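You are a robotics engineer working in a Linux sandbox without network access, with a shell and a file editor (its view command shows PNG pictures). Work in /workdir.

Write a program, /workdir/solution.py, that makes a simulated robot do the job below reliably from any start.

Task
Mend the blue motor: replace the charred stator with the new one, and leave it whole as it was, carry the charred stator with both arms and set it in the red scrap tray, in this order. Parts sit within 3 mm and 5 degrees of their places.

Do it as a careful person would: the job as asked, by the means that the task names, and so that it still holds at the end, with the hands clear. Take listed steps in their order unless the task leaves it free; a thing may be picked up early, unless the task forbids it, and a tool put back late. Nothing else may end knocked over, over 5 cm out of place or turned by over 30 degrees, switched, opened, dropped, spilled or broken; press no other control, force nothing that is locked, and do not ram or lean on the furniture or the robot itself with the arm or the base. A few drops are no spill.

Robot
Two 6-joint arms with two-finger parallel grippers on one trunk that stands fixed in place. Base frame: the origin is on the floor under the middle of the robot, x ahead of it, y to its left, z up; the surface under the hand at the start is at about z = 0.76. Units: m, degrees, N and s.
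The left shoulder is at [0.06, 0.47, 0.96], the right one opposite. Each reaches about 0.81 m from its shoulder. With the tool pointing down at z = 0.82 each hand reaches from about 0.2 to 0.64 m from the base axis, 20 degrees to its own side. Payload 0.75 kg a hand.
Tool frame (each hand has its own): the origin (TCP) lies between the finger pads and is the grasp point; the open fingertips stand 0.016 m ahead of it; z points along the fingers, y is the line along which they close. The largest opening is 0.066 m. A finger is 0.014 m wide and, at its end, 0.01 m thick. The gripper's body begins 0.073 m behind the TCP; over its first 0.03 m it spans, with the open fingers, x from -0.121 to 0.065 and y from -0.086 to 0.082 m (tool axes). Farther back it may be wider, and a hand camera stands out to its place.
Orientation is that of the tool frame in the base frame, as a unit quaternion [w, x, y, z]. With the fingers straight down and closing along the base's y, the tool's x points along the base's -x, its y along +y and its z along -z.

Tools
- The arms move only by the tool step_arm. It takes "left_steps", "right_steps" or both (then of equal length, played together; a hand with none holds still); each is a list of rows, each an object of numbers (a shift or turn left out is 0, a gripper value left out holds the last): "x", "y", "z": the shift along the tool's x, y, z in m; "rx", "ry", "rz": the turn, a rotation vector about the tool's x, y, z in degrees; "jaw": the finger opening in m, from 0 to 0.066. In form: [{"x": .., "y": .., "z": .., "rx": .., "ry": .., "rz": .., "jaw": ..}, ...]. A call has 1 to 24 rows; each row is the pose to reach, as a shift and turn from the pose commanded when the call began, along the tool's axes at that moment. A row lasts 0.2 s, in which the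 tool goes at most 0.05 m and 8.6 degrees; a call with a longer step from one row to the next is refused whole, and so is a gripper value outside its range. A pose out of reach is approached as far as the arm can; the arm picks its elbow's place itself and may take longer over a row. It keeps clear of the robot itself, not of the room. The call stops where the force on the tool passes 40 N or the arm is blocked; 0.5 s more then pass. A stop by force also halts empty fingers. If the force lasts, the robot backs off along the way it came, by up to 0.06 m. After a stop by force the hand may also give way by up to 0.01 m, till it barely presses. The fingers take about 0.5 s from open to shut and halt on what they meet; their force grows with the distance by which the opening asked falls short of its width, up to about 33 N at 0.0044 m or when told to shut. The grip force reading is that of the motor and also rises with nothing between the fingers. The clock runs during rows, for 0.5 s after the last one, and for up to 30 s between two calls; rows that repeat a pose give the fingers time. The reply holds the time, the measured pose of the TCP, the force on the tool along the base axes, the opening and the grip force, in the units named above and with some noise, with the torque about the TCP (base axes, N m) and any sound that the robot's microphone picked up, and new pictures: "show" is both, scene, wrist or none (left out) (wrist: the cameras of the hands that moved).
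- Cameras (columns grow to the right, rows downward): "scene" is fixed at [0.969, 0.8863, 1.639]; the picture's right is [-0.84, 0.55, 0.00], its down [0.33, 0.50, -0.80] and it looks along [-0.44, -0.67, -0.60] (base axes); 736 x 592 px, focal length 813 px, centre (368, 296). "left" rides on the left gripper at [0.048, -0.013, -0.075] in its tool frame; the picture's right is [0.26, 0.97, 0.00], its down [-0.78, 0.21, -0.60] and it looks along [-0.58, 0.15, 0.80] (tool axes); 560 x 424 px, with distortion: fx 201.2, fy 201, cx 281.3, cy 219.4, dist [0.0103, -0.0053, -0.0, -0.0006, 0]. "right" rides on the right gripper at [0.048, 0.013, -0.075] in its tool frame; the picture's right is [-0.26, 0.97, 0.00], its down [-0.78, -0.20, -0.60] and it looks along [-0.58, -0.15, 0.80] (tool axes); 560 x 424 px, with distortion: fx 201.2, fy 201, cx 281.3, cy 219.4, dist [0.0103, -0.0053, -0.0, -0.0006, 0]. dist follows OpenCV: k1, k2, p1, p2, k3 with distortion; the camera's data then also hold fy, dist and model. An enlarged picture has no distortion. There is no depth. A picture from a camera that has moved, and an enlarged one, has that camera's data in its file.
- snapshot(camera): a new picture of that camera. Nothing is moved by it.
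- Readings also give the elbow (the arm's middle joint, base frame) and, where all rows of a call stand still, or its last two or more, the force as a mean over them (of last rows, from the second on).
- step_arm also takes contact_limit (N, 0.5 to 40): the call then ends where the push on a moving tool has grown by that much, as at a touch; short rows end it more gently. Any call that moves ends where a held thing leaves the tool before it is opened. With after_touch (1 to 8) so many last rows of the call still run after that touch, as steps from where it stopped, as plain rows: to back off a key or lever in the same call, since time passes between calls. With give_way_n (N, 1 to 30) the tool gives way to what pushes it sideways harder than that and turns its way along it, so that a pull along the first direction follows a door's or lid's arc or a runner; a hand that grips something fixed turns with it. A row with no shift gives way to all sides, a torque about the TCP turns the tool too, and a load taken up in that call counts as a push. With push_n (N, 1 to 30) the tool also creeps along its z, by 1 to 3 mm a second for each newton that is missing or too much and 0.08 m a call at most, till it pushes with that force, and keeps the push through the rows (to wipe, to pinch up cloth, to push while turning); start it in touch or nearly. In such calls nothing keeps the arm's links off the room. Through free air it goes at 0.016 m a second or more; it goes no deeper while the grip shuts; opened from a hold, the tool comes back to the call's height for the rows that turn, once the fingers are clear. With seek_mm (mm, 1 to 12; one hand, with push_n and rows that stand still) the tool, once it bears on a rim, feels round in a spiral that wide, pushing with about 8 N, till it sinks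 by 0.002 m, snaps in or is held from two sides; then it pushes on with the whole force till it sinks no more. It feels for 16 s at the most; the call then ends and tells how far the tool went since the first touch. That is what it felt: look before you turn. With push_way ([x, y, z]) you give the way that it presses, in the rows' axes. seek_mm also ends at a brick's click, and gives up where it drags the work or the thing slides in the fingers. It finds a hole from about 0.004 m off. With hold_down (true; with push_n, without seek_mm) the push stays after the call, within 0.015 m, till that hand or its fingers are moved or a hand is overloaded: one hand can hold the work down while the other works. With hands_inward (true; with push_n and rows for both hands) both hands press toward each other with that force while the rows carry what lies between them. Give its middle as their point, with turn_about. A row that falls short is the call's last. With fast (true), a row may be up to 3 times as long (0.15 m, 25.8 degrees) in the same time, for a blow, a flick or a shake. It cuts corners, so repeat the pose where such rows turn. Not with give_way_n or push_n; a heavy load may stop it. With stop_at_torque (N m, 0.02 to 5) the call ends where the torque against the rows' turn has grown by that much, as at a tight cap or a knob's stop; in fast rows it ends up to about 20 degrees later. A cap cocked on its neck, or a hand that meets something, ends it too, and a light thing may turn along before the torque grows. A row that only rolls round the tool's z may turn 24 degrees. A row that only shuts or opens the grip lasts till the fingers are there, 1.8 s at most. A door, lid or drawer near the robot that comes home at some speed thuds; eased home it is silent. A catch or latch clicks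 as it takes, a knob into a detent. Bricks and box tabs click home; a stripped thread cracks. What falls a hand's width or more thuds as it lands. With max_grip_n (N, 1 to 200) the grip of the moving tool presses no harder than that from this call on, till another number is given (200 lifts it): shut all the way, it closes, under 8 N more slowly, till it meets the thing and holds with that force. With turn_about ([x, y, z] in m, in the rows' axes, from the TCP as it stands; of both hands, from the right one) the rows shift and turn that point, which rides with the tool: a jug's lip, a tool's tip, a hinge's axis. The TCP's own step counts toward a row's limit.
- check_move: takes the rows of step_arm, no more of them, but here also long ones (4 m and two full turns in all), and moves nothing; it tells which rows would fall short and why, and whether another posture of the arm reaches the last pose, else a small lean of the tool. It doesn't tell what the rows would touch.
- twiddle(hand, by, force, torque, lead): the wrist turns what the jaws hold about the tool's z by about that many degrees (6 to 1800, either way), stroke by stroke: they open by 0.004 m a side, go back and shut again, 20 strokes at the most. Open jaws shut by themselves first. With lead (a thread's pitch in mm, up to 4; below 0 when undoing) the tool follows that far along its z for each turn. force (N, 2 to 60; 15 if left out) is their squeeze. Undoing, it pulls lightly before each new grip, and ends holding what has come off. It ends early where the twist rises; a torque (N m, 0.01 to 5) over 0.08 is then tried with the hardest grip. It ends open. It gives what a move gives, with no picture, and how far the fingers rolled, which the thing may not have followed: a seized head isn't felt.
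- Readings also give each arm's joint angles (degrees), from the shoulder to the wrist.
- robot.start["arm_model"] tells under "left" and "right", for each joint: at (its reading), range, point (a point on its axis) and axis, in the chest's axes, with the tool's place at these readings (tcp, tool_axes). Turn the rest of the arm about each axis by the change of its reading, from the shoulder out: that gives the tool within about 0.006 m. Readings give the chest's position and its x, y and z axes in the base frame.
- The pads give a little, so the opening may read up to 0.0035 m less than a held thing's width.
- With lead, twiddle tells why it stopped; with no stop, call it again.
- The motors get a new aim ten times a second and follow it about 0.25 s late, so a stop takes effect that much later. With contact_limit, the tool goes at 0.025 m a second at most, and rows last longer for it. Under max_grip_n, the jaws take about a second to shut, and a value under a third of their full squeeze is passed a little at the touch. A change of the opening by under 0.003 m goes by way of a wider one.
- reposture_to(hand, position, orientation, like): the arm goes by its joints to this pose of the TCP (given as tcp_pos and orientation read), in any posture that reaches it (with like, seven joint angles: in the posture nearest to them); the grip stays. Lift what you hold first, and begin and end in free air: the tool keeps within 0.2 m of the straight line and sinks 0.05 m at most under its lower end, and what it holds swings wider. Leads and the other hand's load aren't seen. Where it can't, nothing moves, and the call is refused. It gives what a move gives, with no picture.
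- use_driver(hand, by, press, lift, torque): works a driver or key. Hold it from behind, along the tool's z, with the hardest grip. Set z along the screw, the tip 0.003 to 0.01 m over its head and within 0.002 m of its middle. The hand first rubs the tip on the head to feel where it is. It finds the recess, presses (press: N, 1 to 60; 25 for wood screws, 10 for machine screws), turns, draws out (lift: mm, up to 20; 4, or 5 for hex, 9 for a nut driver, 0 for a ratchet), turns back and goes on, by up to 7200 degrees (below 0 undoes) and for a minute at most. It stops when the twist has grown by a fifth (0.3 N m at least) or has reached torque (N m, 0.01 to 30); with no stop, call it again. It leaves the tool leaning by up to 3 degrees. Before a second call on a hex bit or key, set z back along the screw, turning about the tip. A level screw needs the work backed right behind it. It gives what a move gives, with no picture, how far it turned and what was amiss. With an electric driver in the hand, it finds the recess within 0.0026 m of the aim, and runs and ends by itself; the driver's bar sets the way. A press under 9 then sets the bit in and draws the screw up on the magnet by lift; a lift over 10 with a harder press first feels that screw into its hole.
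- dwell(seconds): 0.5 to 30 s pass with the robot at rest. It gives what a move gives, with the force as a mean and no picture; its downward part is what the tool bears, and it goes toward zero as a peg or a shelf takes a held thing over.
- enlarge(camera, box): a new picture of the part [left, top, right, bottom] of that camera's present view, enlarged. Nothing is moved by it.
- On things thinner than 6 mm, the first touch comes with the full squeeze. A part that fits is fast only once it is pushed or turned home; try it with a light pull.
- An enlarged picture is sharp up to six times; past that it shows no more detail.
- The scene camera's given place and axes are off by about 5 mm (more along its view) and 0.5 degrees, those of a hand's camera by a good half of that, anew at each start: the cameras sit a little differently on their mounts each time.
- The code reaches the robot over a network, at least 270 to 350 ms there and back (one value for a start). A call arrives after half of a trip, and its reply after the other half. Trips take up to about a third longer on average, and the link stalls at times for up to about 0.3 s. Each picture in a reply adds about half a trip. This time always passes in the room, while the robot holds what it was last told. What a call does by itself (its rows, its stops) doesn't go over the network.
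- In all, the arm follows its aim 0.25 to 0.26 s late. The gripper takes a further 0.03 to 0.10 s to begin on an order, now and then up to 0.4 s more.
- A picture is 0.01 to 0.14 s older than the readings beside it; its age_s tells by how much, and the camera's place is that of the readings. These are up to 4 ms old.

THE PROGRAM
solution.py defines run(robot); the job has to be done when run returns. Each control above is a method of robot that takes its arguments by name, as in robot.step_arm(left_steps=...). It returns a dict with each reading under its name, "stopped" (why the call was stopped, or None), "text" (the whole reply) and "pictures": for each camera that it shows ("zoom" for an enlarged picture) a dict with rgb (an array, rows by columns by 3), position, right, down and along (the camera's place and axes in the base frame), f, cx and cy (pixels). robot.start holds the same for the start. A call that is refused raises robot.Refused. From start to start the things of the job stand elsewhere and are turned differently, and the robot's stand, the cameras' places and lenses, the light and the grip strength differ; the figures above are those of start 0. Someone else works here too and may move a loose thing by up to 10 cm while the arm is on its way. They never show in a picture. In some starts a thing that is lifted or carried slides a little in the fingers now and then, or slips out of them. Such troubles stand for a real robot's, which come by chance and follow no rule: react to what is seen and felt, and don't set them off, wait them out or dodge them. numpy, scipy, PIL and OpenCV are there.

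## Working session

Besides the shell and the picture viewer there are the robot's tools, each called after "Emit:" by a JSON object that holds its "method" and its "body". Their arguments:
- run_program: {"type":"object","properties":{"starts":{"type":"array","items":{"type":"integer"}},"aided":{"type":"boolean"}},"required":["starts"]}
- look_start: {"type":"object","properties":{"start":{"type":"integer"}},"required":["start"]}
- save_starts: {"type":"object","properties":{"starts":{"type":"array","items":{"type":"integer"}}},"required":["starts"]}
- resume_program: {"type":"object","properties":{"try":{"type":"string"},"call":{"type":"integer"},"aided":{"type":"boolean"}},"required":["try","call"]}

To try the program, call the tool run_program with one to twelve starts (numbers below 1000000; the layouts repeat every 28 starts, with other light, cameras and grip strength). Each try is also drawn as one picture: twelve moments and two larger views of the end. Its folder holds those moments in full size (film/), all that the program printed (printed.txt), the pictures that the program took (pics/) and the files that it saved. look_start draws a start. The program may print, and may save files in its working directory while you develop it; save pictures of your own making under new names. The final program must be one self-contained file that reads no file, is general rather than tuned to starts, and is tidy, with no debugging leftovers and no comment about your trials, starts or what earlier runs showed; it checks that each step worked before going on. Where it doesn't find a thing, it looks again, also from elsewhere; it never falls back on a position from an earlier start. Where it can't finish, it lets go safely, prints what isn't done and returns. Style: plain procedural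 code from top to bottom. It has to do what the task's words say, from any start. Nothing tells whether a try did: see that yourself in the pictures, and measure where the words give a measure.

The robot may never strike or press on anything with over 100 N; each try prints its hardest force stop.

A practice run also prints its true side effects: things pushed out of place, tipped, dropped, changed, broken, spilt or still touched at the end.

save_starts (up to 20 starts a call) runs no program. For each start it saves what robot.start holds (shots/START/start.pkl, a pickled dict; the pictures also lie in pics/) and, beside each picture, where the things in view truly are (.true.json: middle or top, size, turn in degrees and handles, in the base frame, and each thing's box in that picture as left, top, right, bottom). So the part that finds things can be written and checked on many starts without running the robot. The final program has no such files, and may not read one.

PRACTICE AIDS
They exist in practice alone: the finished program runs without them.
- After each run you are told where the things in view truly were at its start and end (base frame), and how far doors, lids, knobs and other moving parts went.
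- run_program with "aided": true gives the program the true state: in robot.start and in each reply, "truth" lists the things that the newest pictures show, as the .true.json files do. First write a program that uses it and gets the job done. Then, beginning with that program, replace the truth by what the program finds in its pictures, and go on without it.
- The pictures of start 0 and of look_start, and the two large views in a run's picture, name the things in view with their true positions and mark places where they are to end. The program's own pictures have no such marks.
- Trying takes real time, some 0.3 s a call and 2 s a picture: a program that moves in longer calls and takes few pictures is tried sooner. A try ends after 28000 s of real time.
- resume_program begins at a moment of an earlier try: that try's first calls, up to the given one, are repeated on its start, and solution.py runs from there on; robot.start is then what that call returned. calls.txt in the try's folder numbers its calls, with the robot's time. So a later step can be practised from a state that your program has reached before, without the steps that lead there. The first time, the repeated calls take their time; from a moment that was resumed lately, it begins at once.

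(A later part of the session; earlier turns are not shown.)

```bash
cd /workdir; cat $(ls -d runs/* | tail -1)/log.txt | cut -c1-180
```

```text
  g 165 [ 0.4262 -0.1532  0.775 ] l F[-2  3  5] lag[4 1 6] o14.2 r F[-5 -5  4] lag[ 3  9 11] o14.4 T new  [ 0.43  -0.157  0.77 ] y-72 t1 | bott [ 0.43  -0.154  0.76 ] y-89 t0
  g 166 [ 0.4269 -0.153   0.7749] l F[-1  3  6] lag[3 1 4] o14.2 r F[-6 -7  5] lag[2 8 9] o14.5 T new  [ 0.43  -0.156  0.77 ] y-72 t1 | bott [ 0.43  -0.154  0.76 ] y-89 t0
  g 167 [ 0.4345 -0.1515  0.7747] l F[-8 14  6] lag[ 3 -1  4] o14.3 r F[-9 -8  4] lag[4 7 9] o14.5 T new  [ 0.436 -0.155  0.767] y-74 t3 | bott [ 0.433 -0.155  0.76 ] y-89 t0
  g 168 [ 0.4351 -0.1476  0.7741] l F[ 3 -7  6] lag[0 0 5] o14.3 r F[-6 -8  4] lag[ 1 10 10] o14.5 T new  [ 0.436 -0.153  0.764] y-74 t4 | bott [ 0.433 -0.155  0.76 ] y-89 t0
  g 169 [ 0.4327 -0.1448  0.7736] l F[ 6 -8  6] lag[-3 -1  6] o14.3 r F[-1 -4 -1] lag[-3 10 10] o14.4 T new  [ 0.435 -0.151  0.763] y-74 t5 | bott [ 0.433 -0.155  0.76 ] y-89 t0
  g 170 [ 0.4248 -0.1461  0.7686] l F[ 3 -6  2] lag[ 0 -1 11] o14.2 r F[ 4  1 -7] lag[-2  8 15] o14.5 T new  [ 0.429 -0.151  0.762] y-75 t3 | bott [ 0.431 -0.154  0.76 ] y-89 t0
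  g 171 [ 0.4218 -0.1492  0.7688] l F[-6 11  3] lag[ 1 -3 11] o14.1 r F[ 6  2 -8] lag[-2  5 15] o14.4 T new  [ 0.427 -0.153  0.762] y-75 t2 | bott [ 0.429 -0.155  0.76 ] y-89 t0
  g 172 [ 0.4234 -0.1536  0.7684] l F[-8 14  4] lag[ 2 -3 11] o14.1 r F[ 8  4 -8] lag[-1  3 15] o14.4 T new  [ 0.428 -0.156  0.763] y-76 t1 | bott [ 0.429 -0.155  0.76 ] y-89 t0
  g 173 [ 0.4262 -0.1571  0.7684] l F[-9 15  4] lag[ 4 -1 11] o14.1 r F[ 0  2 -7] lag[ 3  3 15] o14.7 T new  [ 0.43  -0.158  0.763] y-76 t2 | bott [ 0.43  -0.156  0.76 ] y-90 t0
  g 174 [ 0.4295 -0.1571  0.7683] l F[-8 15  3] lag[ 6  1 11] o14.1 r F[-7 -6  0] lag[ 5  5 15] o14.7 T new  [ 0.432 -0.159  0.762] y-76 t2 | bott [ 0.431 -0.157  0.76 ] y-90 t0
  g 175 [ 0.4327 -0.1546  0.7685] l F[ 4 -8  5] lag[ 5  3 11] o14.2 r F[-8 -9  0] lag[ 5  9 15] o14.7 T new  [ 0.435 -0.157  0.763] y-76 t1 | bott [ 0.433 -0.156  0.76 ] y-90 t0
  g 176 [ 0.4352 -0.1531  0.7682] l F[-5  7  3] lag[ 7  2 11] o14.2 r F[-9 -8  0] lag[ 6  8 15] o14.7 T new  [ 0.437 -0.156  0.763] y-76 t1 | bott [ 0.436 -0.156  0.76 ] y-90 t0
  g 177 [ 0.4352 -0.1469  0.7687] l F[  6 -11   3] lag[ 3  3 11] o14.2 r F[-6 -7  2] lag[ 2 11 15] o14.5 T new  [ 0.438 -0.151  0.761] y-76 t3 | bott [ 0.437 -0.155  0.76 ] y-90 t0
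  g 178 [ 0.4313 -0.1422  0.769 ] l F[  7 -13   3] lag[ 0  1 11] o14.2 r F[ 1 -1 -3] lag[-3 11 14] o14.6 T new  [ 0.436 -0.148  0.76 ] y-75 t5 | bott [ 0.437 -0.154  0.76 ] y-89 t0
  g 179 [ 0.4251 -0.1442  0.7691] l F[  7 -11   4] lag[-2  0 10] o14.1 r F[ 9  5 -8] lag[-6  9 14] o14.5 T new  [ 0.431 -0.149  0.758] y-76 t5 | bott [ 0.436 -0.153  0.76 ] y-90 t0
  g 180 [ 0.4181 -0.1496  0.7689] l F[-5 12  2] lag[ 2 -2 11] o14.2 r F[ 8  7 -9] lag[-3  5 14] o14.2 T new  [ 0.424 -0.153  0.76 ] y-77 t3 | bott [ 0.428 -0.154  0.76 ] y-90 t0
  g 181 [ 0.4201 -0.157   0.7686] l F[-8 15  4] lag[ 2 -2 11] o14.2 r F[ 9  4 -8] lag[ 0  3 15] o14.2 T new  [ 0.425 -0.159  0.762] y-77 t2 | bott [ 0.427 -0.157  0.76 ] y-91 t0
  g 182 [ 0.4243 -0.1617  0.7686] l F[-8 15  3] lag[ 6  0 11] o14.2 r F[-3 -1 -5] lag[ 5  3 14] o14.4 T new  [ 0.428 -0.162  0.762] y-78 t3 | bott [ 0.428 -0.159  0.76 ] y-91 t0
  g 183 [ 0.4302 -0.1603  0.7683] l F[-10  14   3] lag[ 8  1 11] o14.2 r F[-6 -6 -2] lag[ 7  6 15] o14.4 T new  [ 0.433 -0.162  0.763] y-79 t2 | bott [ 0.432 -0.16   0.76 ] y-92 t0
  g 184 [ 0.4366 -0.1546  0.7683] l F[  6 -10   4] lag[ 6  3 11] o14.3 r F[-10  -8   0] lag[ 5 10 15] o14.3 T new  [ 0.439 -0.158  0.763] y-79 t1 | bott [ 0.438 -0.159  0.76 ] y-92
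  g 185 [ 0.4393 -0.1527  0.7684] l F[-8 13  3] lag[ 7  1 11] o14.3 r F[-7 -7  0] lag[ 6  8 15] o14.4 T new  [ 0.442 -0.156  0.763] y-79 t1 | bott [ 0.441 -0.157  0.76 ] y-92 t0
  g 186 [ 0.439  -0.1444  0.7689] l F[  6 -12   4] lag[ 3  3 11] o14.3 r F[-6 -8  2] lag[ 1 12 14] o14.4 T new  [ 0.442 -0.15   0.761] y-78 t4 | bott [ 0.442 -0.154  0.76 ] y-91 t0
  g 187 [ 0.4328 -0.1375  0.7691] l F[  7 -12   4] lag[-2  0 11] o14.2 r F[ 4  1 -4] lag[-5 10 14] o14.5 T new  [ 0.438 -0.143  0.759] y-78 t5 | bott [ 0.44  -0.148  0.76 ] y-91 t0
  g 188 [ 0.4224 -0.1406  0.7691] l F[  6 -11   4] lag[-2 -1 11] o14.3 r F[10  5 -8] lag[-7  8 14] o14.5 T new  [ 0.429 -0.145  0.758] y-80 t5 | bott [ 0.434 -0.148  0.76 ] y-93 t0
  g 189 [ 0.4139 -0.148   0.7687] l F[-6  9  2] lag[ 2 -4 11] o14.3 r F[ 8  7 -9] lag[-2  3 14] o14.3 T new  [ 0.42  -0.151  0.761] y-81 t3 | bott [ 0.423 -0.151  0.76 ] y-94 t0
  g 190 [ 0.4168 -0.1598  0.7685] l F[-8 14  3] lag[ 3 -2 12] o14.3 r F[ 6  6 -9] lag[ 0  2 14] o14.3 T new  [ 0.421 -0.161  0.761] y-83 t2 | bott [ 0.422 -0.158  0.76 ] y-95 t0
  g 191 [ 0.424  -0.1658  0.7683] l F[-9 16  3] lag[ 6  0 12] o14.3 r F[-3 -3 -4] lag[ 5  3 14] o14.5 T new  [ 0.427 -0.166  0.762] y-84 t2 | bott [ 0.426 -0.163  0.76 ] y-96 t0
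  g 192 [ 0.4345 -0.1629  0.7681] l F[-8 14  2] lag[ 7  1 12] o14.3 r F[-7 -7  1] lag[ 6  6 14] o14.3 T new  [ 0.437 -0.165  0.764] y-85 t0 | bott [ 0.437 -0.165  0.76 ] y-97 t0
  g 193 [ 0.4422 -0.1543  0.7683] l F[ 4 -7  3] lag[ 4  3 12] o14.3 r F[-8 -9  1] lag[ 3  9 14] o14.3 T new  [ 0.445 -0.158  0.762] y-84 t2 | bott [ 0.444 -0.16   0.76 ] y-97 t0
  g 194 [ 0.4336 -0.152   0.7688] l F[  8 -14   3] lag[-2  0 12] o14.3 r F[ 9  4 -7] lag[-6  7 14] o14.3 T new  [ 0.439 -0.156  0.76 ] y-85 t4 | bott [ 0.442 -0.16   0.76 ] y-97 t0
     T new  [ 0.442 -0.16   0.765] y-85 t0 | bott [ 0.442 -0.16   0.76 ] y-97 t0
```

```bash
cd /workdir; ls; ls dev; wc -l dev/p*.py dev/dbg.py; cat dev/mk.sh; cat dev/p0_head.py dev/p1_vision.py
```

```text
__pycache__
dev
pics
runs
shots
solution.py
start0
dbg.py
e1.py
e10.py
e11.py
e12.py
e13.py
e14.py
e2.py
e3.py
e4.py
e5.py
e6.py
e7.py
e8.py
e9.py
edge.py
f1.py
f2.py
g1.py
io_.py
m1.png
m2.png
mk.sh
mont.py
p0_head.py
p1_vision.py
p2_camera.py
p3_motion.py
p4_look.py
p5_hands.py
p6_job.py
res.py
t1.py
t2.py
t3.py
t4.py
t5.py
t6.py
t7.py
tab.py
vt.py
x1.py
x2.py
x3.py
x4.py
x5.py
x6.py
x7.py
x8.py
x9.py
xlib.py
    9 dev/p0_head.py
  363 dev/p1_vision.py
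   24 dev/p2_camera.py
  185 dev/p3_motion.py
   82 dev/p4_look.py
  193 dev/p5_hands.py
  132 dev/p6_job.py
   65 dev/dbg.py
 1053 total
#!/bin/bash
cd /workdir/dev; cat p[0-9]_*.py dbg.py "$@" > ../solution.py; python3 -m py_compile ../solution.py
"""Mend the blue fan motor and take the charred stator to the scrap tray with both arms."""
import re

import cv2
import numpy as np
from scipy.spatial.transform import Rotation

UP = np.array([0.0, 0.0, 1.0])
BENCH = 0.76


# ---------------------------------------------------------------- geometry
# A pose is a pair (point, rotation matrix). A part's origin is the middle of its foot.

def unit(v):
    return v / (np.linalg.norm(v, axis=-1, keepdims=True) + 1e-12)


def spin(vector):
    return Rotation.from_rotvec(vector).as_matrix()


def about_z(degrees):
    return spin(UP * np.radians(degrees))


def swing(a, b):
    """The smallest rotation that takes the direction a to the direction b."""
    axis = np.cross(a, b)
    return spin(unit(axis) * np.arctan2(np.linalg.norm(axis), a @ b))


def compose(a, b):
    return a[0] + a[1] @ b[0], a[1] @ b[1]


def inverse(a):
    return -a[1].T @ a[0], a[1].T


def angle_between(a, b):
    return np.degrees(np.arccos(np.clip(unit(a) @ unit(b), -1, 1)))


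def wrap(degrees, period=360):
    return (degrees + period / 2) % period - period / 2


def heading(v):
    return np.degrees(np.arctan2(v[1], v[0]))


def flat(v):
    return np.array([v[0], v[1], 0.0])


def project(cam, points):
    d = points - cam["position"]
    depth = np.maximum(d @ cam["along"], 1e-3)
    x, y = d @ cam["right"] / depth, d @ cam["down"] / depth
    if "dist" in cam:
        k1, k2, p1, p2, _ = cam["dist"]
        r2 = np.minimum(x * x + y * y, 4.0)
        gain = 1 + k1 * r2 + k2 * r2 * r2
        x, y = (x * gain + 2 * p1 * x * y + p2 * (r2 + 2 * x * x),
                y * gain + p1 * (r2 + 2 * y * y) + 2 * p2 * x * y)
    return np.stack([cam["cx"] + cam["f"] * x, cam["cy"] + cam.get("fy", cam["f"]) * y], -1)


def sample(image, uv):
    """Bilinear values of an image at pixel places of any shape; zero outside it."""
    points = uv.reshape(-1, 2).astype(np.float32)
    count = len(points)
    padded = np.zeros((-(-max(count, 1) // 1024) * 1024, 2), np.float32)
    padded[:count] = points
    values = cv2.remap(image, padded.reshape(-1, 1024, 2), None, cv2.INTER_LINEAR)
    return values.reshape((-1,) + image.shape[2:])[:count].reshape(uv.shape[:-1] + image.shape[2:])


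# ---------------------------------------------------------------- the parts' shapes
# circles: (radius, height, weight); walls: (radius, bottom, top, weight);
# solid: cones (bottom, top, lower radius, upper radius) that hide what lies behind;
# paint: rings (radius, height, colour, weight) that show that colour (or, weighted below zero, don't).

COVER = dict(
    circles=[(0.0975, 0.005, 1), (0.098, 0.0005, 0.5), (0.0855, 0.0125, 0.7), (0.086, 0.005, 0.5),
             (0.049, 0.027, 1), (0.0215, 0.0435, 2), (0.022, 0.0325, 1), (0.010, 0.044, 3)],
    walls=[(0.022, 0.033, 0.043, 1)],
    solid=[(0, 0.005, 0.098, 0.098), (0.005, 0.0125, 0.086, 0.086), (0.0125, 0.027, 0.086, 0.049),
           (0.027, 0.0325, 0.049, 0.022), (0.0325, 0.044, 0.022, 0.022)],
    paint=[(0.092, 0.005, "blue", 1), (0.075, 0.017, "blue", 1), (0.058, 0.024, "blue", 1),
           (0.036, 0.030, "blue", 1), (0.112, 0.005, "blue", -1)])
SHAFT_IN_COVER = dict(circles=[(0.007, 0.1135, 3)], walls=[(0.0075, 0.046, 0.112, 1.5)],
                      solid=[(0.044, 0.114, 0.0075, 0.0075)], paint=[])
MOTOR = {key: COVER[key] + SHAFT_IN_COVER[key] for key in COVER}
HOUSING = dict(
    circles=[(0.097, 0.036, 1), (0.098, 0.0325, 0.5), (0.0815, 0.0435, 1), (0.070, 0.045, 1)],
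    walls=[],
    solid=[(0, 0.022, 0.03, 0.086), (0.022, 0.032, 0.086, 0.086), (0.032, 0.036, 0.098, 0.098),
           (0.036, 0.045, 0.082, 0.082)],
    paint=[(0.075, 0.045, "pink", 3), (0.090, 0.036, "pink", -1), (0.062, 0.045, "pink", -1)])
STATOR = dict(
    circles=[(0.0675, 0.037, 1), (0.0675, 0.019, 0.7), (0.049, 0.042, 0.5), (0.016, 0.068, 2),
             (0.016, 0.058, 1), (0.007, 0.1445, 3)],
    walls=[(0.0075, 0.072, 0.143, 2), (0.016, 0.059, 0.067, 1), (0.0675, 0.02, 0.036, 1)],
    solid=[(0, 0.019, 0.016, 0.016), (0.019, 0.037, 0.0675, 0.0675), (0.037, 0.042, 0.064, 0.061),
           (0.058, 0.068, 0.016, 0.016), (0.042, 0.145, 0.0075, 0.0075)],
    paint=[(0.057, 0.042, "copper", 1), (0.041, 0.041, "copper", 2), (0.026, 0.038, "copper", -1),
           (0.08, 0.037, "copper", -1)])


def square(half_x, half_y, height, weight, corner=0.0):
    """The four sides of a level rectangle, as lines that stop short of its corners."""
    return [line for side in (-1, 1) for line in (
        ((side * half_x, corner - half_y, height), (side * half_x, half_y - corner, height), weight),
        ((corner - half_x, side * half_y, height), (half_x - corner, side * half_y, height), weight))]


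def frame(half_x, half_y, height):
    """Points along the sides of a level rectangle."""
    return np.concatenate([np.linspace(a, b, 9)[:-1] for a, b, _ in square(half_x, half_y, height, 0, 0.01)])


TRAY = dict(
    circles=[], walls=[], solid=[], paint=[], blocks=[(0.1, 0.095, 0, 0.035)],
    lines=square(0.1, 0.095, 0.035, 1, 0.015) + square(0.0985, 0.0935, 0.002, 1, 0.015),
    patches=[(frame(0.096, 0.091, 0.034), "red", 1), (frame(0.101, 0.096, 0.008), "red", 1),
             (frame(0.05, 0.05, 0.035), "red", 0.5), (frame(0.105, 0.1, 0), "red", -1),
             (frame(0.105, 0.1, 0.037), "red", -1)])
REST = dict(
    circles=[(0.0165, 0.03, 2)], walls=[], solid=[], paint=[], blocks=[(0.05, 0.05, 0, 0.03)],
    lines=square(0.05, 0.05, 0.03, 1) + square(0.05, 0.05, 0.001, 0.5),
    patches=[(frame(0.043, 0.043, 0.03), "wood", 1), (frame(0.028, 0.028, 0.03), "wood", 0.5),
             (frame(0.056, 0.056, 0), "wood", -1), (frame(0.056, 0.056, 0.032), "wood", -1)])


def circle(radius, height, count):
    a = np.linspace(0, 2 * np.pi, count, endpoint=False)
    return (np.stack([radius * np.cos(a), radius * np.sin(a), np.full(count, height)], 1),
            np.stack([-np.sin(a), np.cos(a), np.zeros(count)], 1))


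def hidden_by(shape, pose, points, eye):
    """Which of the points a part hides from the eye."""
    points, eye = (points - pose[0]) @ pose[1], (eye - pose[0]) @ pose[1]
    way = eye - points
    length = np.linalg.norm(way, axis=1, keepdims=True)
    steps = np.minimum(np.arange(0.002, 0.24, 0.002)[None], length)
    ray = points[:, None] + steps[..., None] * (way / length)[:, None]
    r, z = np.hypot(ray[..., 0], ray[..., 1]), ray[..., 2]
    inside = np.zeros(r.shape, bool)
    for z0, z1, r0, r1 in shape["solid"]:
        inside |= (z > z0) & (z < z1 - 0.0007) & (r < r0 + (r1 - r0) * (z - z0) / (z1 - z0) - 0.0007)
    for half_x, half_y, z0, z1 in shape.get("blocks", []):
        inside |= ((abs(ray[..., 0]) < half_x - 0.001) & (abs(ray[..., 1]) < half_y - 0.001)
                   & (z > z0) & (z < z1 - 0.001))
    return inside.any(1)


def visible(view, shape, pose, local, others):
    world = pose[0] + local @ pose[1].T
    eye = view["position"]
    seen = (sample(view["clear"], project(view, world)) > 0.99) & ((world - eye) @ view["along"] > 0.015)
    for other_shape, other_pose in [(shape, pose)] + list(others):
        seen &= ~hidden_by(other_shape, other_pose, world, eye)
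    return seen


def outline(view, shape, pose, others=()):
    """Points, tangents and weights of the part's edges that this view shows."""
    eye = (view["position"] - pose[0]) @ pose[1]
    pieces = []
    for radius, height, weight in shape["circles"]:
        pieces.append(circle(radius, height, int(14 + radius * 750)) + (weight,))
    lines = list(shape.get("lines", []))
    for radius, z0, z1, weight in shape["walls"]:
        distance = np.hypot(eye[0], eye[1])
        if distance > radius * 1.5:
            for side in (-1, 1):
                a = np.arctan2(eye[1], eye[0]) + side * np.arccos(radius / distance)
                x, y = radius * np.cos(a), radius * np.sin(a)
                lines.append(((x, y, z0), (x, y, z1), weight))
    for a, b, weight in lines:
        a, b = np.array(a), np.array(b)
        count = int(3 + np.linalg.norm(b - a) / shape.get("pitch", 0.005))
        pieces.append((np.linspace(a, b, count), np.tile(unit(b - a), (count, 1)), weight))
    points, tangents = (np.concatenate([piece[k] for piece in pieces]) for k in (0, 1))
    weights = np.concatenate([np.full(len(piece[0]), float(piece[2])) for piece in pieces])
    seen = visible(view, shape, pose, points, others)
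    return points[seen], tangents[seen], weights[seen]


def paint_points(view, shape, pose, others=()):
    """Points of the part that this view shows, with each one's colour index and weight."""
    rings = [(circle(radius, height, 36)[0], colour, weight) for radius, height, colour, weight in shape["paint"]]
    rings += shape.get("patches", [(np.zeros((0, 3)), "red", 0)])
    points = np.concatenate([ring[0] for ring in rings])
    colours = np.concatenate([np.full(len(ring[0]), ring[1]) for ring in rings])
    weights = np.concatenate([np.full(len(ring[0]), float(ring[2])) for ring in rings])
    seen = visible(view, shape, pose, points + UP * 0.002, others)
    if "blocks" in shape:
        world = placed(pose, points)
        seen &= (weights > 0) | ~hidden_by(shape, pose, world, 2 * world - view["position"])
    return points[seen], colours[seen], weights[seen]


# ---------------------------------------------------------------- pictures
# Colours: (hue in degrees, hue spread, least and greatest saturation).

COLOURS = dict(blue=(213, 16, 0.25, 1.0), pink=(352, 20, 0.14, 0.58), copper=(20, 12, 0.42, 1.0),
               red=(4, 12, 0.33, 1.0), wood=(33, 9, 0.42, 1.0))


def prepare(picture):
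    """A picture with the maps that the fitting needs."""
    view = dict(picture)
    rgb = picture["rgb"].astype(np.float32) / 255
    view["tone"] = cv2.GaussianBlur(np.sqrt(rgb + 0.01), (0, 0), 0.7)
    dx, dy = cv2.Sobel(view["tone"], -1, 1, 0) / 8, cv2.Sobel(view["tone"], -1, 0, 1) / 8
    xx, yy, xy = (dx * dx).sum(2), (dy * dy).sum(2), (dx * dy).sum(2)
    strength = cv2.GaussianBlur(xx + yy, (0, 0), 1.5) + 0.012 ** 2
    view["edges"] = np.dstack([xx - yy, 2 * xy]) / strength[..., None]
    smooth = cv2.GaussianBlur(rgb, (0, 0), 1.0)
    hue, saturation, value = cv2.split(cv2.cvtColor(smooth, cv2.COLOR_RGB2HSV))
    for colour, (middle, spread, low, high) in COLOURS.items():
        view[colour] = (np.clip(2 - abs(wrap(hue - middle)) / spread * 1.3, 0, 1)
                        * np.clip((saturation - low) / 0.1 + 0.5, 0, 1)
                        * np.clip((high - saturation) / 0.1 + 0.5 + (high == 1), 0, 1)
                        * np.clip(value / 0.1 - 0.5, 0, 1))
    view["clear"] = np.zeros(rgb.shape[:2], np.float32)
    view["clear"][2:-2, 2:-2] = 1
    return view


def blurred(view, name, blur):
    if (name, blur) not in view:
        view[name, blur] = cv2.GaussianBlur(view[name], (0, 0), blur)
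    return view[name, blur]


def nudge(pose, steps):
    """Poses shifted by steps[..., :3] and turned by steps[..., 3:] about the part's middle."""
    turn = spin(steps[..., 3:]) @ pose[1]
    return pose[0] + (pose[1][:, 2] - turn[..., 2]) * 0.04 + steps[..., :3], turn


def placed(poses, local):
    return poses[0][..., None, :] + local @ np.swapaxes(poses[1], -1, -2)


def pixel_slopes(view, pose, steps, points):
    """Where points of a nudged part lie in the picture, and how they move with each further step."""
    uv = project(view, placed(nudge(pose, steps + np.eye(7, 6, -1) * 1e-5), points))
    return uv[0], (uv[1:] - uv[0]) / 1e-5


def edge_normals(view, pose, points, tangents):
    along = project(view, placed(pose, points + tangents * 1e-4)) - project(view, placed(pose, points))
    return unit(along)[:, ::-1] * [1, -1]


def doubt(view, pose, shift, rise, lean, aim, turn=0):
    """Covariance of a part's pose: its own shift, rise (m), lean and turn, and the camera's aim (degrees)."""
    arm = np.cross(pose[0] + UP * 0.04 - view["position"], np.eye(3))
    camera = np.vstack([arm, np.eye(3)]) * np.radians(aim)
    own = np.r_[shift, shift, rise, np.radians([lean, lean, turn])] + 1e-5
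    return camera @ camera.T + np.diag(own ** 2)


def search(view, shape, pose, cover, others=()):
    """The nudge of a guessed pose that suits the picture best, by an annealed random search."""
    random = np.random.default_rng(0)
    prior, parents, reach, rounds = np.linalg.inv(cover), np.zeros((1, 6)), None, 0
    while reach is None or reach > 0.8:
        if rounds % 3 == 0:
            centre = parents[0]
            points, tangents, weights = outline(view, shape, nudge(pose, centre), others)
            spots, colours, tints = paint_points(view, shape, nudge(pose, centre), others)
            if len(points) < 12:
                break
            uv, slopes = pixel_slopes(view, pose, centre, np.vstack([points, spots]))
            n, count = edge_normals(view, nudge(pose, centre), points, tangents), len(points)
            facing = np.stack([n[:, 0] ** 2 - n[:, 1] ** 2, 2 * n[:, 0] * n[:, 1]], 1) * weights[:, None]
            across = (slopes[:, :count] * n).sum(-1)
            metric = across * weights @ across.T / weights.sum()
            reach = reach or 2 * np.sqrt(np.trace(metric @ cover)) + 1
        spread = np.linalg.cholesky(np.linalg.inv(prior * (1 + 0.3 * rounds) + metric / reach ** 2))
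        size = 1500 if rounds < 3 else 500
        steps = parents[random.integers(len(parents), size=size)] + random.standard_normal((size, 6)) @ spread.T
        steps[:len(parents)] = parents
        moved = (uv.ravel() + (steps - centre) @ slopes.reshape(6, -1)).reshape(size, -1, 2)
        blur = int(np.clip(2 ** np.round(np.log2(reach * 0.35)), 1, 8))
        score = (sample(blurred(view, "edges", blur), moved[:, :count]).reshape(size, -1) @ facing.ravel()
                 * blur ** 0.7 / max(weights.sum(), 30))
        for colour in set(colours):
            pick = np.flatnonzero(colours == colour)
            score += (sample(blurred(view, colour, blur), moved[:, count + pick]) @ tints[pick]
                      / max(tints[tints > 0].sum(), 20))
        score -= 0.004 * (steps @ prior * steps).sum(1)
        parents = steps[np.argsort(-score)[:16]]
        reach, rounds = reach * 0.72, rounds + 1
    return parents[0]


def edge_offsets(view, uv, normals, reach):
    """How far along its normal each point's edge lies, in pixels, and how clear it is."""
    t = np.arange(-reach - 1.0, reach + 1.01, 0.5)
    line = uv[:, None] + t[None, :, None] * normals[:, None]
    side = normals[:, None, ::-1] * [1, -1]
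    tone = sum(sample(view["tone"], line + k * side) for k in (-1.5, 0, 1.5)) / 3
    slope = np.linalg.norm(tone[:, 2:] - tone[:, :-2], axis=-1)
    before, at, after = slope[:, :-2], slope[:, 1:-1], slope[:, 2:]
    t = t[2:-2]
    merit = np.where((at >= before) & (at > after), np.sqrt(at) * np.exp(-(t / reach) ** 2), 0)
    rows, k = np.arange(len(uv)), merit.argmax(1)
    before, at, after = before[rows, k], at[rows, k], after[rows, k]
    offset = t[k] + 0.25 * np.clip((after - before) / (2 * at - before - after + 1e-9), -1, 1)
    return offset, np.where(merit[rows, k] > 0, np.clip(at / 0.02 - 0.3, 0, 1), 0)


def fit(view, shape, guess, cover, others=()):
    """A part's pose in a picture, with the share of its edges and of its paint that bear it out."""
    total, prior, share = search(view, shape, guess, cover, others), np.linalg.inv(cover), 0.0
    pose = nudge(guess, total)
    scale = np.clip(view["f"] / np.linalg.norm(pose[0] + UP * 0.04 - view["position"]) / 1800, 1, 2)
    points, tangents, weights = outline(view, shape, pose, others)
    if len(points) < 12:
        return pose, 0.0, 0.0
    for reach in (3, 3, 2, 2):
        uv, slopes = pixel_slopes(view, guess, total, points)
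        normals = edge_normals(view, pose, points, tangents)
        offset, clear = edge_offsets(view, uv, normals, np.round(reach * scale))
        across, step = (slopes * normals).sum(-1), np.zeros(6)
        for _ in range(4):
            miss = (offset - step @ across) / scale
            w = weights * clear / (1 + (miss / (0.3 * reach)) ** 2) / (3 * scale) ** 2
            step = np.linalg.solve(across * w @ across.T + prior, across * w @ offset - prior @ total)
        total = total + step
        pose = nudge(guess, total)
        share = (weights * clear) @ (abs(miss) < 1.0) / max(weights.sum(), 40)
    spots, colours, tints = paint_points(view, shape, pose, others)
    uv = project(view, placed(pose, spots))
    paint = sum(sample(view[colour], uv[colours == colour]) @ tints[colours == colour] for colour in set(colours))
    return pose, float(share), float(paint / max(tints[tints > 0].sum(), 20))


def likely_places(view, shape, height):
    """The places on the bench where a part's colours show best, the best first."""
    feet = np.stack(np.meshgrid(np.arange(0.32, 0.74, 0.006), np.arange(-0.6, 0.5, 0.006), height), -1).reshape(-1, 3)
    whole = dict(view, clear=np.ones_like(view["clear"]))
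    middle = view["position"] + view["along"] * (height - view["position"][2]) / view["along"][2]
    spots, colours, tints = paint_points(whole, shape, (middle, about_z(90)))
    uv = project(view, feet[:, None] + spots @ about_z(90).T)
    score = sum(sample(view[colour], uv[:, colours == colour]) @ tints[colours == colour] for colour in set(colours))
    places = []
    while len(places) < 3 and score.max() > 0.12 * tints[tints > 0].sum():
        places.append(feet[score.argmax()])
        score[np.linalg.norm(feet - places[-1], axis=1) < 0.08] = 0
    return places


def bench_edge(view):
    """The x of the bench's near edge: the line across the picture with dark floor on one side of it."""
    x, y = np.meshgrid(np.arange(0.28, 0.56, 0.002), np.arange(-0.5, 0.35, 0.01), indexing="ij")
    best = (0, None)
    for slope in np.arange(-0.04, 0.041, 0.005):
        uv = project(view, np.stack([x + slope * y, y, np.full(x.shape, BENCH)], -1))
        tone, seen = sample(view["tone"], uv).min(-1), sample(view["clear"], uv) > 0.99
        step = (np.clip(tone[4:] - tone[:-4], 0, 0.3) * seen[4:] * seen[:-4]).sum(1)
        step = np.convolve(step, [1, 2, 1], "same")
        best = max(best, (step.max(), x[step.argmax() + 2, 0]))
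    return best[1]
```

```bash
cd /workdir; cat dev/p2_camera.py dev/p3_motion.py
```

```text
# ---------------------------------------------------------------- the hands' own fingers in their cameras

def finger_edges(opening):
    """The fingers' outer edges as seen from the hand's camera, in the tool frame."""
    lines = []
    for side in (-1, 1):
        def at(x, y, z):
            return (x + 0.0034, side * (opening / 2 + y), z - 0.0006)
        lines += [(at(-0.0051, 0, 0.016), at(0.0051, 0, 0.016), 3),
                  (at(-0.0051, 0, 0.016), at(-0.0152, 0.0027, -0.014), 1),
                  (at(0.0051, 0.0017, 0.016), at(0.0114, 0.014, -0.014), 1)]
    return dict(circles=[], walls=[], solid=[], lines=lines, paint=[], pitch=0.0015)


def hide_fingers(view, tool, opening):
    """Marks the part of a hand camera's picture that its own fingers fill."""
    for side in (-1, 1):
        corners = np.array([(-0.0065, -0.001, 0.0175), (0.0065, -0.001, 0.0175), (0.0065, 0.003, 0.0175),
                            (0.013, 0.016, -0.014), (0.016, 0.034, -0.032), (0.012, 0.042, -0.046),
                            (-0.036, 0.005, -0.075), (0.012, 0.004, -0.075), (0, 0.04, -0.075)])
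        corners[:, 1] = side * (corners[:, 1] + opening / 2)
        corners[:, 0] += 0.0034
        hull = cv2.convexHull(np.clip(project(view, placed(tool, corners)), -3000, 3000).astype(np.int32))
        cv2.fillConvexPoly(view["clear"], hull, 0)
# ---------------------------------------------------------------- the robot

SHOULDER = {"left": np.array([0.06, 0.47, 0.96]), "right": np.array([0.06, -0.47, 0.96])}
BOTH = ("left", "right")
OPEN = 0.066
CRUISE = 1.02   # the height at which an empty hand clears every part
now = {}        # the robot's newest readings
aim = {}        # by hand: the pose last commanded
mount = {}      # by hand: how far its fingers lie from where its camera's data put them
slant = {}      # by hand: the rotation, in its own axes, from its orientation as read to its true one
world = {}      # what has been found out about the bench and the things on it


def require(condition, trouble):
    if not condition:
        raise RuntimeError(trouble)


def note(reply):
    now.update(reply)
    log_reply(reply)  #D
    return reply


def tool(hand):
    w, x, y, z = now[hand + "_orientation"]
    return np.array(now[hand + "_tcp_pos"]), Rotation.from_quat([x, y, z, w]).as_matrix()


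def true_tool(hand):
    return tool(hand)[0], tool(hand)[1] @ slant[hand]


def opening(hand):
    return now[hand + "_opening"]


def middle(hands):
    return np.mean([tool(hand)[0] for hand in hands], 0)


def sag(hands):
    """How far the hands hang under their commands: the more they bear, the farther."""
    return np.mean([aim[hand][0][2] - tool(hand)[0][2] for hand in hands])


def pointing(yaw, pitch):
    """Fingers pitched forward from straight down, toward the heading yaw, closing level."""
    return about_z(yaw) @ spin([0, -np.radians(pitch), 0]) @ np.diag([-1.0, 1.0, -1.0])


def outward(hand, point):
    return unit(flat(point - SHOULDER[hand]))


def facing(hand, point, pitch):
    """A hand's pose at a point, pitched in its arm's plane."""
    return point, pointing(heading(outward(hand, point)), pitch)


def arm_shape(hand, pose):
    """How far the wrist is from the shoulder, and how much it is bent down, for a hand's pose."""
    wrist = pose[0] - 0.2 * pose[1][:, 2] - SHOULDER[hand]
    span = np.linalg.norm(wrist)
    forearm = 90 + np.degrees(np.arcsin(wrist[2] / span) - np.arccos(min(span / 0.606, 1)))
    return span, forearm - angle_between(pose[1][:, 2], -UP)


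def easy_pitch(hand, point, least=5):
    """The steepest pitch with which the arm reaches a point without stretching out."""
    return next((pitch for pitch in range(least, 62) if arm_shape(hand, facing(hand, point, pitch))[0] < 0.555), 62)


def bent_pitch(hand, point):
    """The flattest pitch with which the wrist is still clearly bent down at a point."""
    return next((pitch for pitch in range(62, 0, -1) if arm_shape(hand, facing(hand, point, pitch))[1] > 10), 0)


def level_pitch(hand, point):
    """A nearly level pitch with which the wrist is clearly bent up at a point."""
    return next((pitch for pitch in range(76, 84) if arm_shape(hand, facing(hand, point, pitch))[1] < -8), 84)


def wrist_angles(hand, pose):
    """Pitch (below zero), lean out of the arm's plane, and roll of a hand's pose."""
    return Rotation.from_matrix(facing(hand, pose[0], 0)[1].T @ pose[1]).as_euler("YXZ", degrees=True)


def wrist_pose(hand, point, angles):
    return point, facing(hand, point, 0)[1] @ Rotation.from_euler("YXZ", angles, degrees=True).as_matrix()


def in_plane(hand, point, turn):
    """A well pitched hand is yawed into its arm's plane: a nearly straight wrist can't lean out of it."""
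    if turn[2, 2] > -0.87:
        turn = about_z(heading(outward(hand, point)) - heading(turn[:, 2])) @ turn
    return point, turn


def command(robot, targets, speed, jaw=None, **options):
    """Sends the hands together to commanded poses, at so many m a row; tells why they stopped short."""
    ends, count = {}, 1
    for hand, target in targets.items():
        ends[hand] = a, b = wrist_angles(hand, aim[hand]), wrist_angles(hand, target)
        turn = np.linalg.norm(b - a) + 1.2 * angle_between(outward(hand, target[0]), outward(hand, aim[hand][0]))
        count = int(np.ceil(max(count, np.linalg.norm(target[0] - aim[hand][0]) / speed, turn / 7.5)))
    steps, paths = {}, {}
    for hand, (a, b) in ends.items():
        start, way = aim[hand][0], targets[hand][0] - aim[hand][0]
        paths[hand] = [wrist_pose(hand, start + part * way, a + part * (b - a))
                       for part in np.arange(min(count, 24) + 1) / count]
        steps[hand + "_steps"] = rows = []
        for pose in paths[hand][1:]:
            by, turn = compose(inverse(aim[hand]), pose)
            rows.append(dict(zip(("x", "y", "z", "rx", "ry", "rz"),
                                 np.r_[by, Rotation.from_matrix(turn).as_rotvec(degrees=True)].tolist())))
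        if jaw is not None:
            rows[0]["jaw"] = jaw
    reply = note(robot.step_arm(**steps, **options))
    short = re.search(r"(\w+) hand out of reach.*?row (\d+)", reply["text"])
    for hand, path in paths.items():
        aim[hand] = tool(hand) if reply["stopped"] else path[int(short[2]) - (short[1] == hand) if short else -1]
    if reply["stopped"] or short or count <= 24:
        return reply["stopped"] or (short and short[0])
    return command(robot, targets, speed, **options)


def move(robot, goals, speed=0.025, **options):
    """Takes the hands to true poses, allowing for how they trail their commands."""
    targets = {}
    for hand, (point, turn) in goals.items():
        here, present = true_tool(hand)
        targets[hand] = in_plane(hand, aim[hand][0] + point - here, turn @ present.T @ aim[hand][1])
    return command(robot, targets, speed, **options)


def settle(robot, goals, tolerance=0.002, speed=0.012, jaw=None):
    """Takes the hands through free air to true poses, and makes up for what they fall short."""
    for _ in range(5):
        move(robot, goals, speed, jaw=jaw)
        require(not now["stopped"], f"a hand met something ({now['stopped']})")
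        jaw, miss = None, max(np.linalg.norm(tool(hand)[0] - goals[hand][0]) for hand in goals)
        if miss < tolerance:
            return
    require(miss < tolerance + 0.007, "a hand doesn't get to its place")


def shift(robot, hands, by, speed=0.004):
    """Shifts the hands' commands by a vector."""
    return command(robot, {hand: in_plane(hand, aim[hand][0] + by, aim[hand][1]) for hand in hands}, speed)


def jaws(robot, hands, width):
    command(robot, {hand: aim[hand] for hand in hands}, 1, width)


def relax(robot, hands):
    """Takes the strain out of the arms, so that the hands neither push nor pull."""
    command(robot, {hand: in_plane(hand, tool(hand)[0] + UP * 0.005, tool(hand)[1]) for hand in hands}, 0.01)


def travel(robot, hand, pose):
    """Takes an empty hand up, and then across to a place over a pose."""
    point, turn = true_tool(hand)
    if point[2] < CRUISE - 0.04:
        point = flat(point) + UP * CRUISE
        pitch = angle_between(turn[:, 2], -UP)
        if pitch < easy_pitch(hand, point):
            turn = spin(turn[:, 1] * np.radians(pitch - easy_pitch(hand, point))) @ turn
        move(robot, {hand: (point, turn)}, 0.02)
        require(tool(hand)[0][2] > CRUISE - 0.06, "a hand doesn't come up")
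    point, turn = in_plane(hand, flat(pose[0]) + UP * max(pose[0][2], CRUISE), pose[1] @ slant[hand].T)
    like = list(now[hand + "_joint angles"][:4]) + [0, float(arm_shape(hand, (point, turn))[1]), 0]
    note(robot.reposture_to(hand=hand, position=point.tolist(), like=like,
                            orientation=np.roll(Rotation.from_matrix(turn).as_quat(), 1).tolist()))
    aim[hand] = tool(hand) if now["stopped"] else (point, turn)
    require(not now["stopped"], f"a hand met something ({now['stopped']})")


def stand_by(robot):
    """Takes both hands to their own sides, clear of the things and of the scene camera's view."""
    for hand in sorted(BOTH, key=lambda hand: -tool(hand)[0][2]):
        pose = facing(hand, SHOULDER[hand] * [1, 0.75, 1] + [0.28, 0, 0.09], 10)
        if np.linalg.norm(tool(hand)[0] - pose[0]) > 0.04:
            travel(robot, hand, pose)
```

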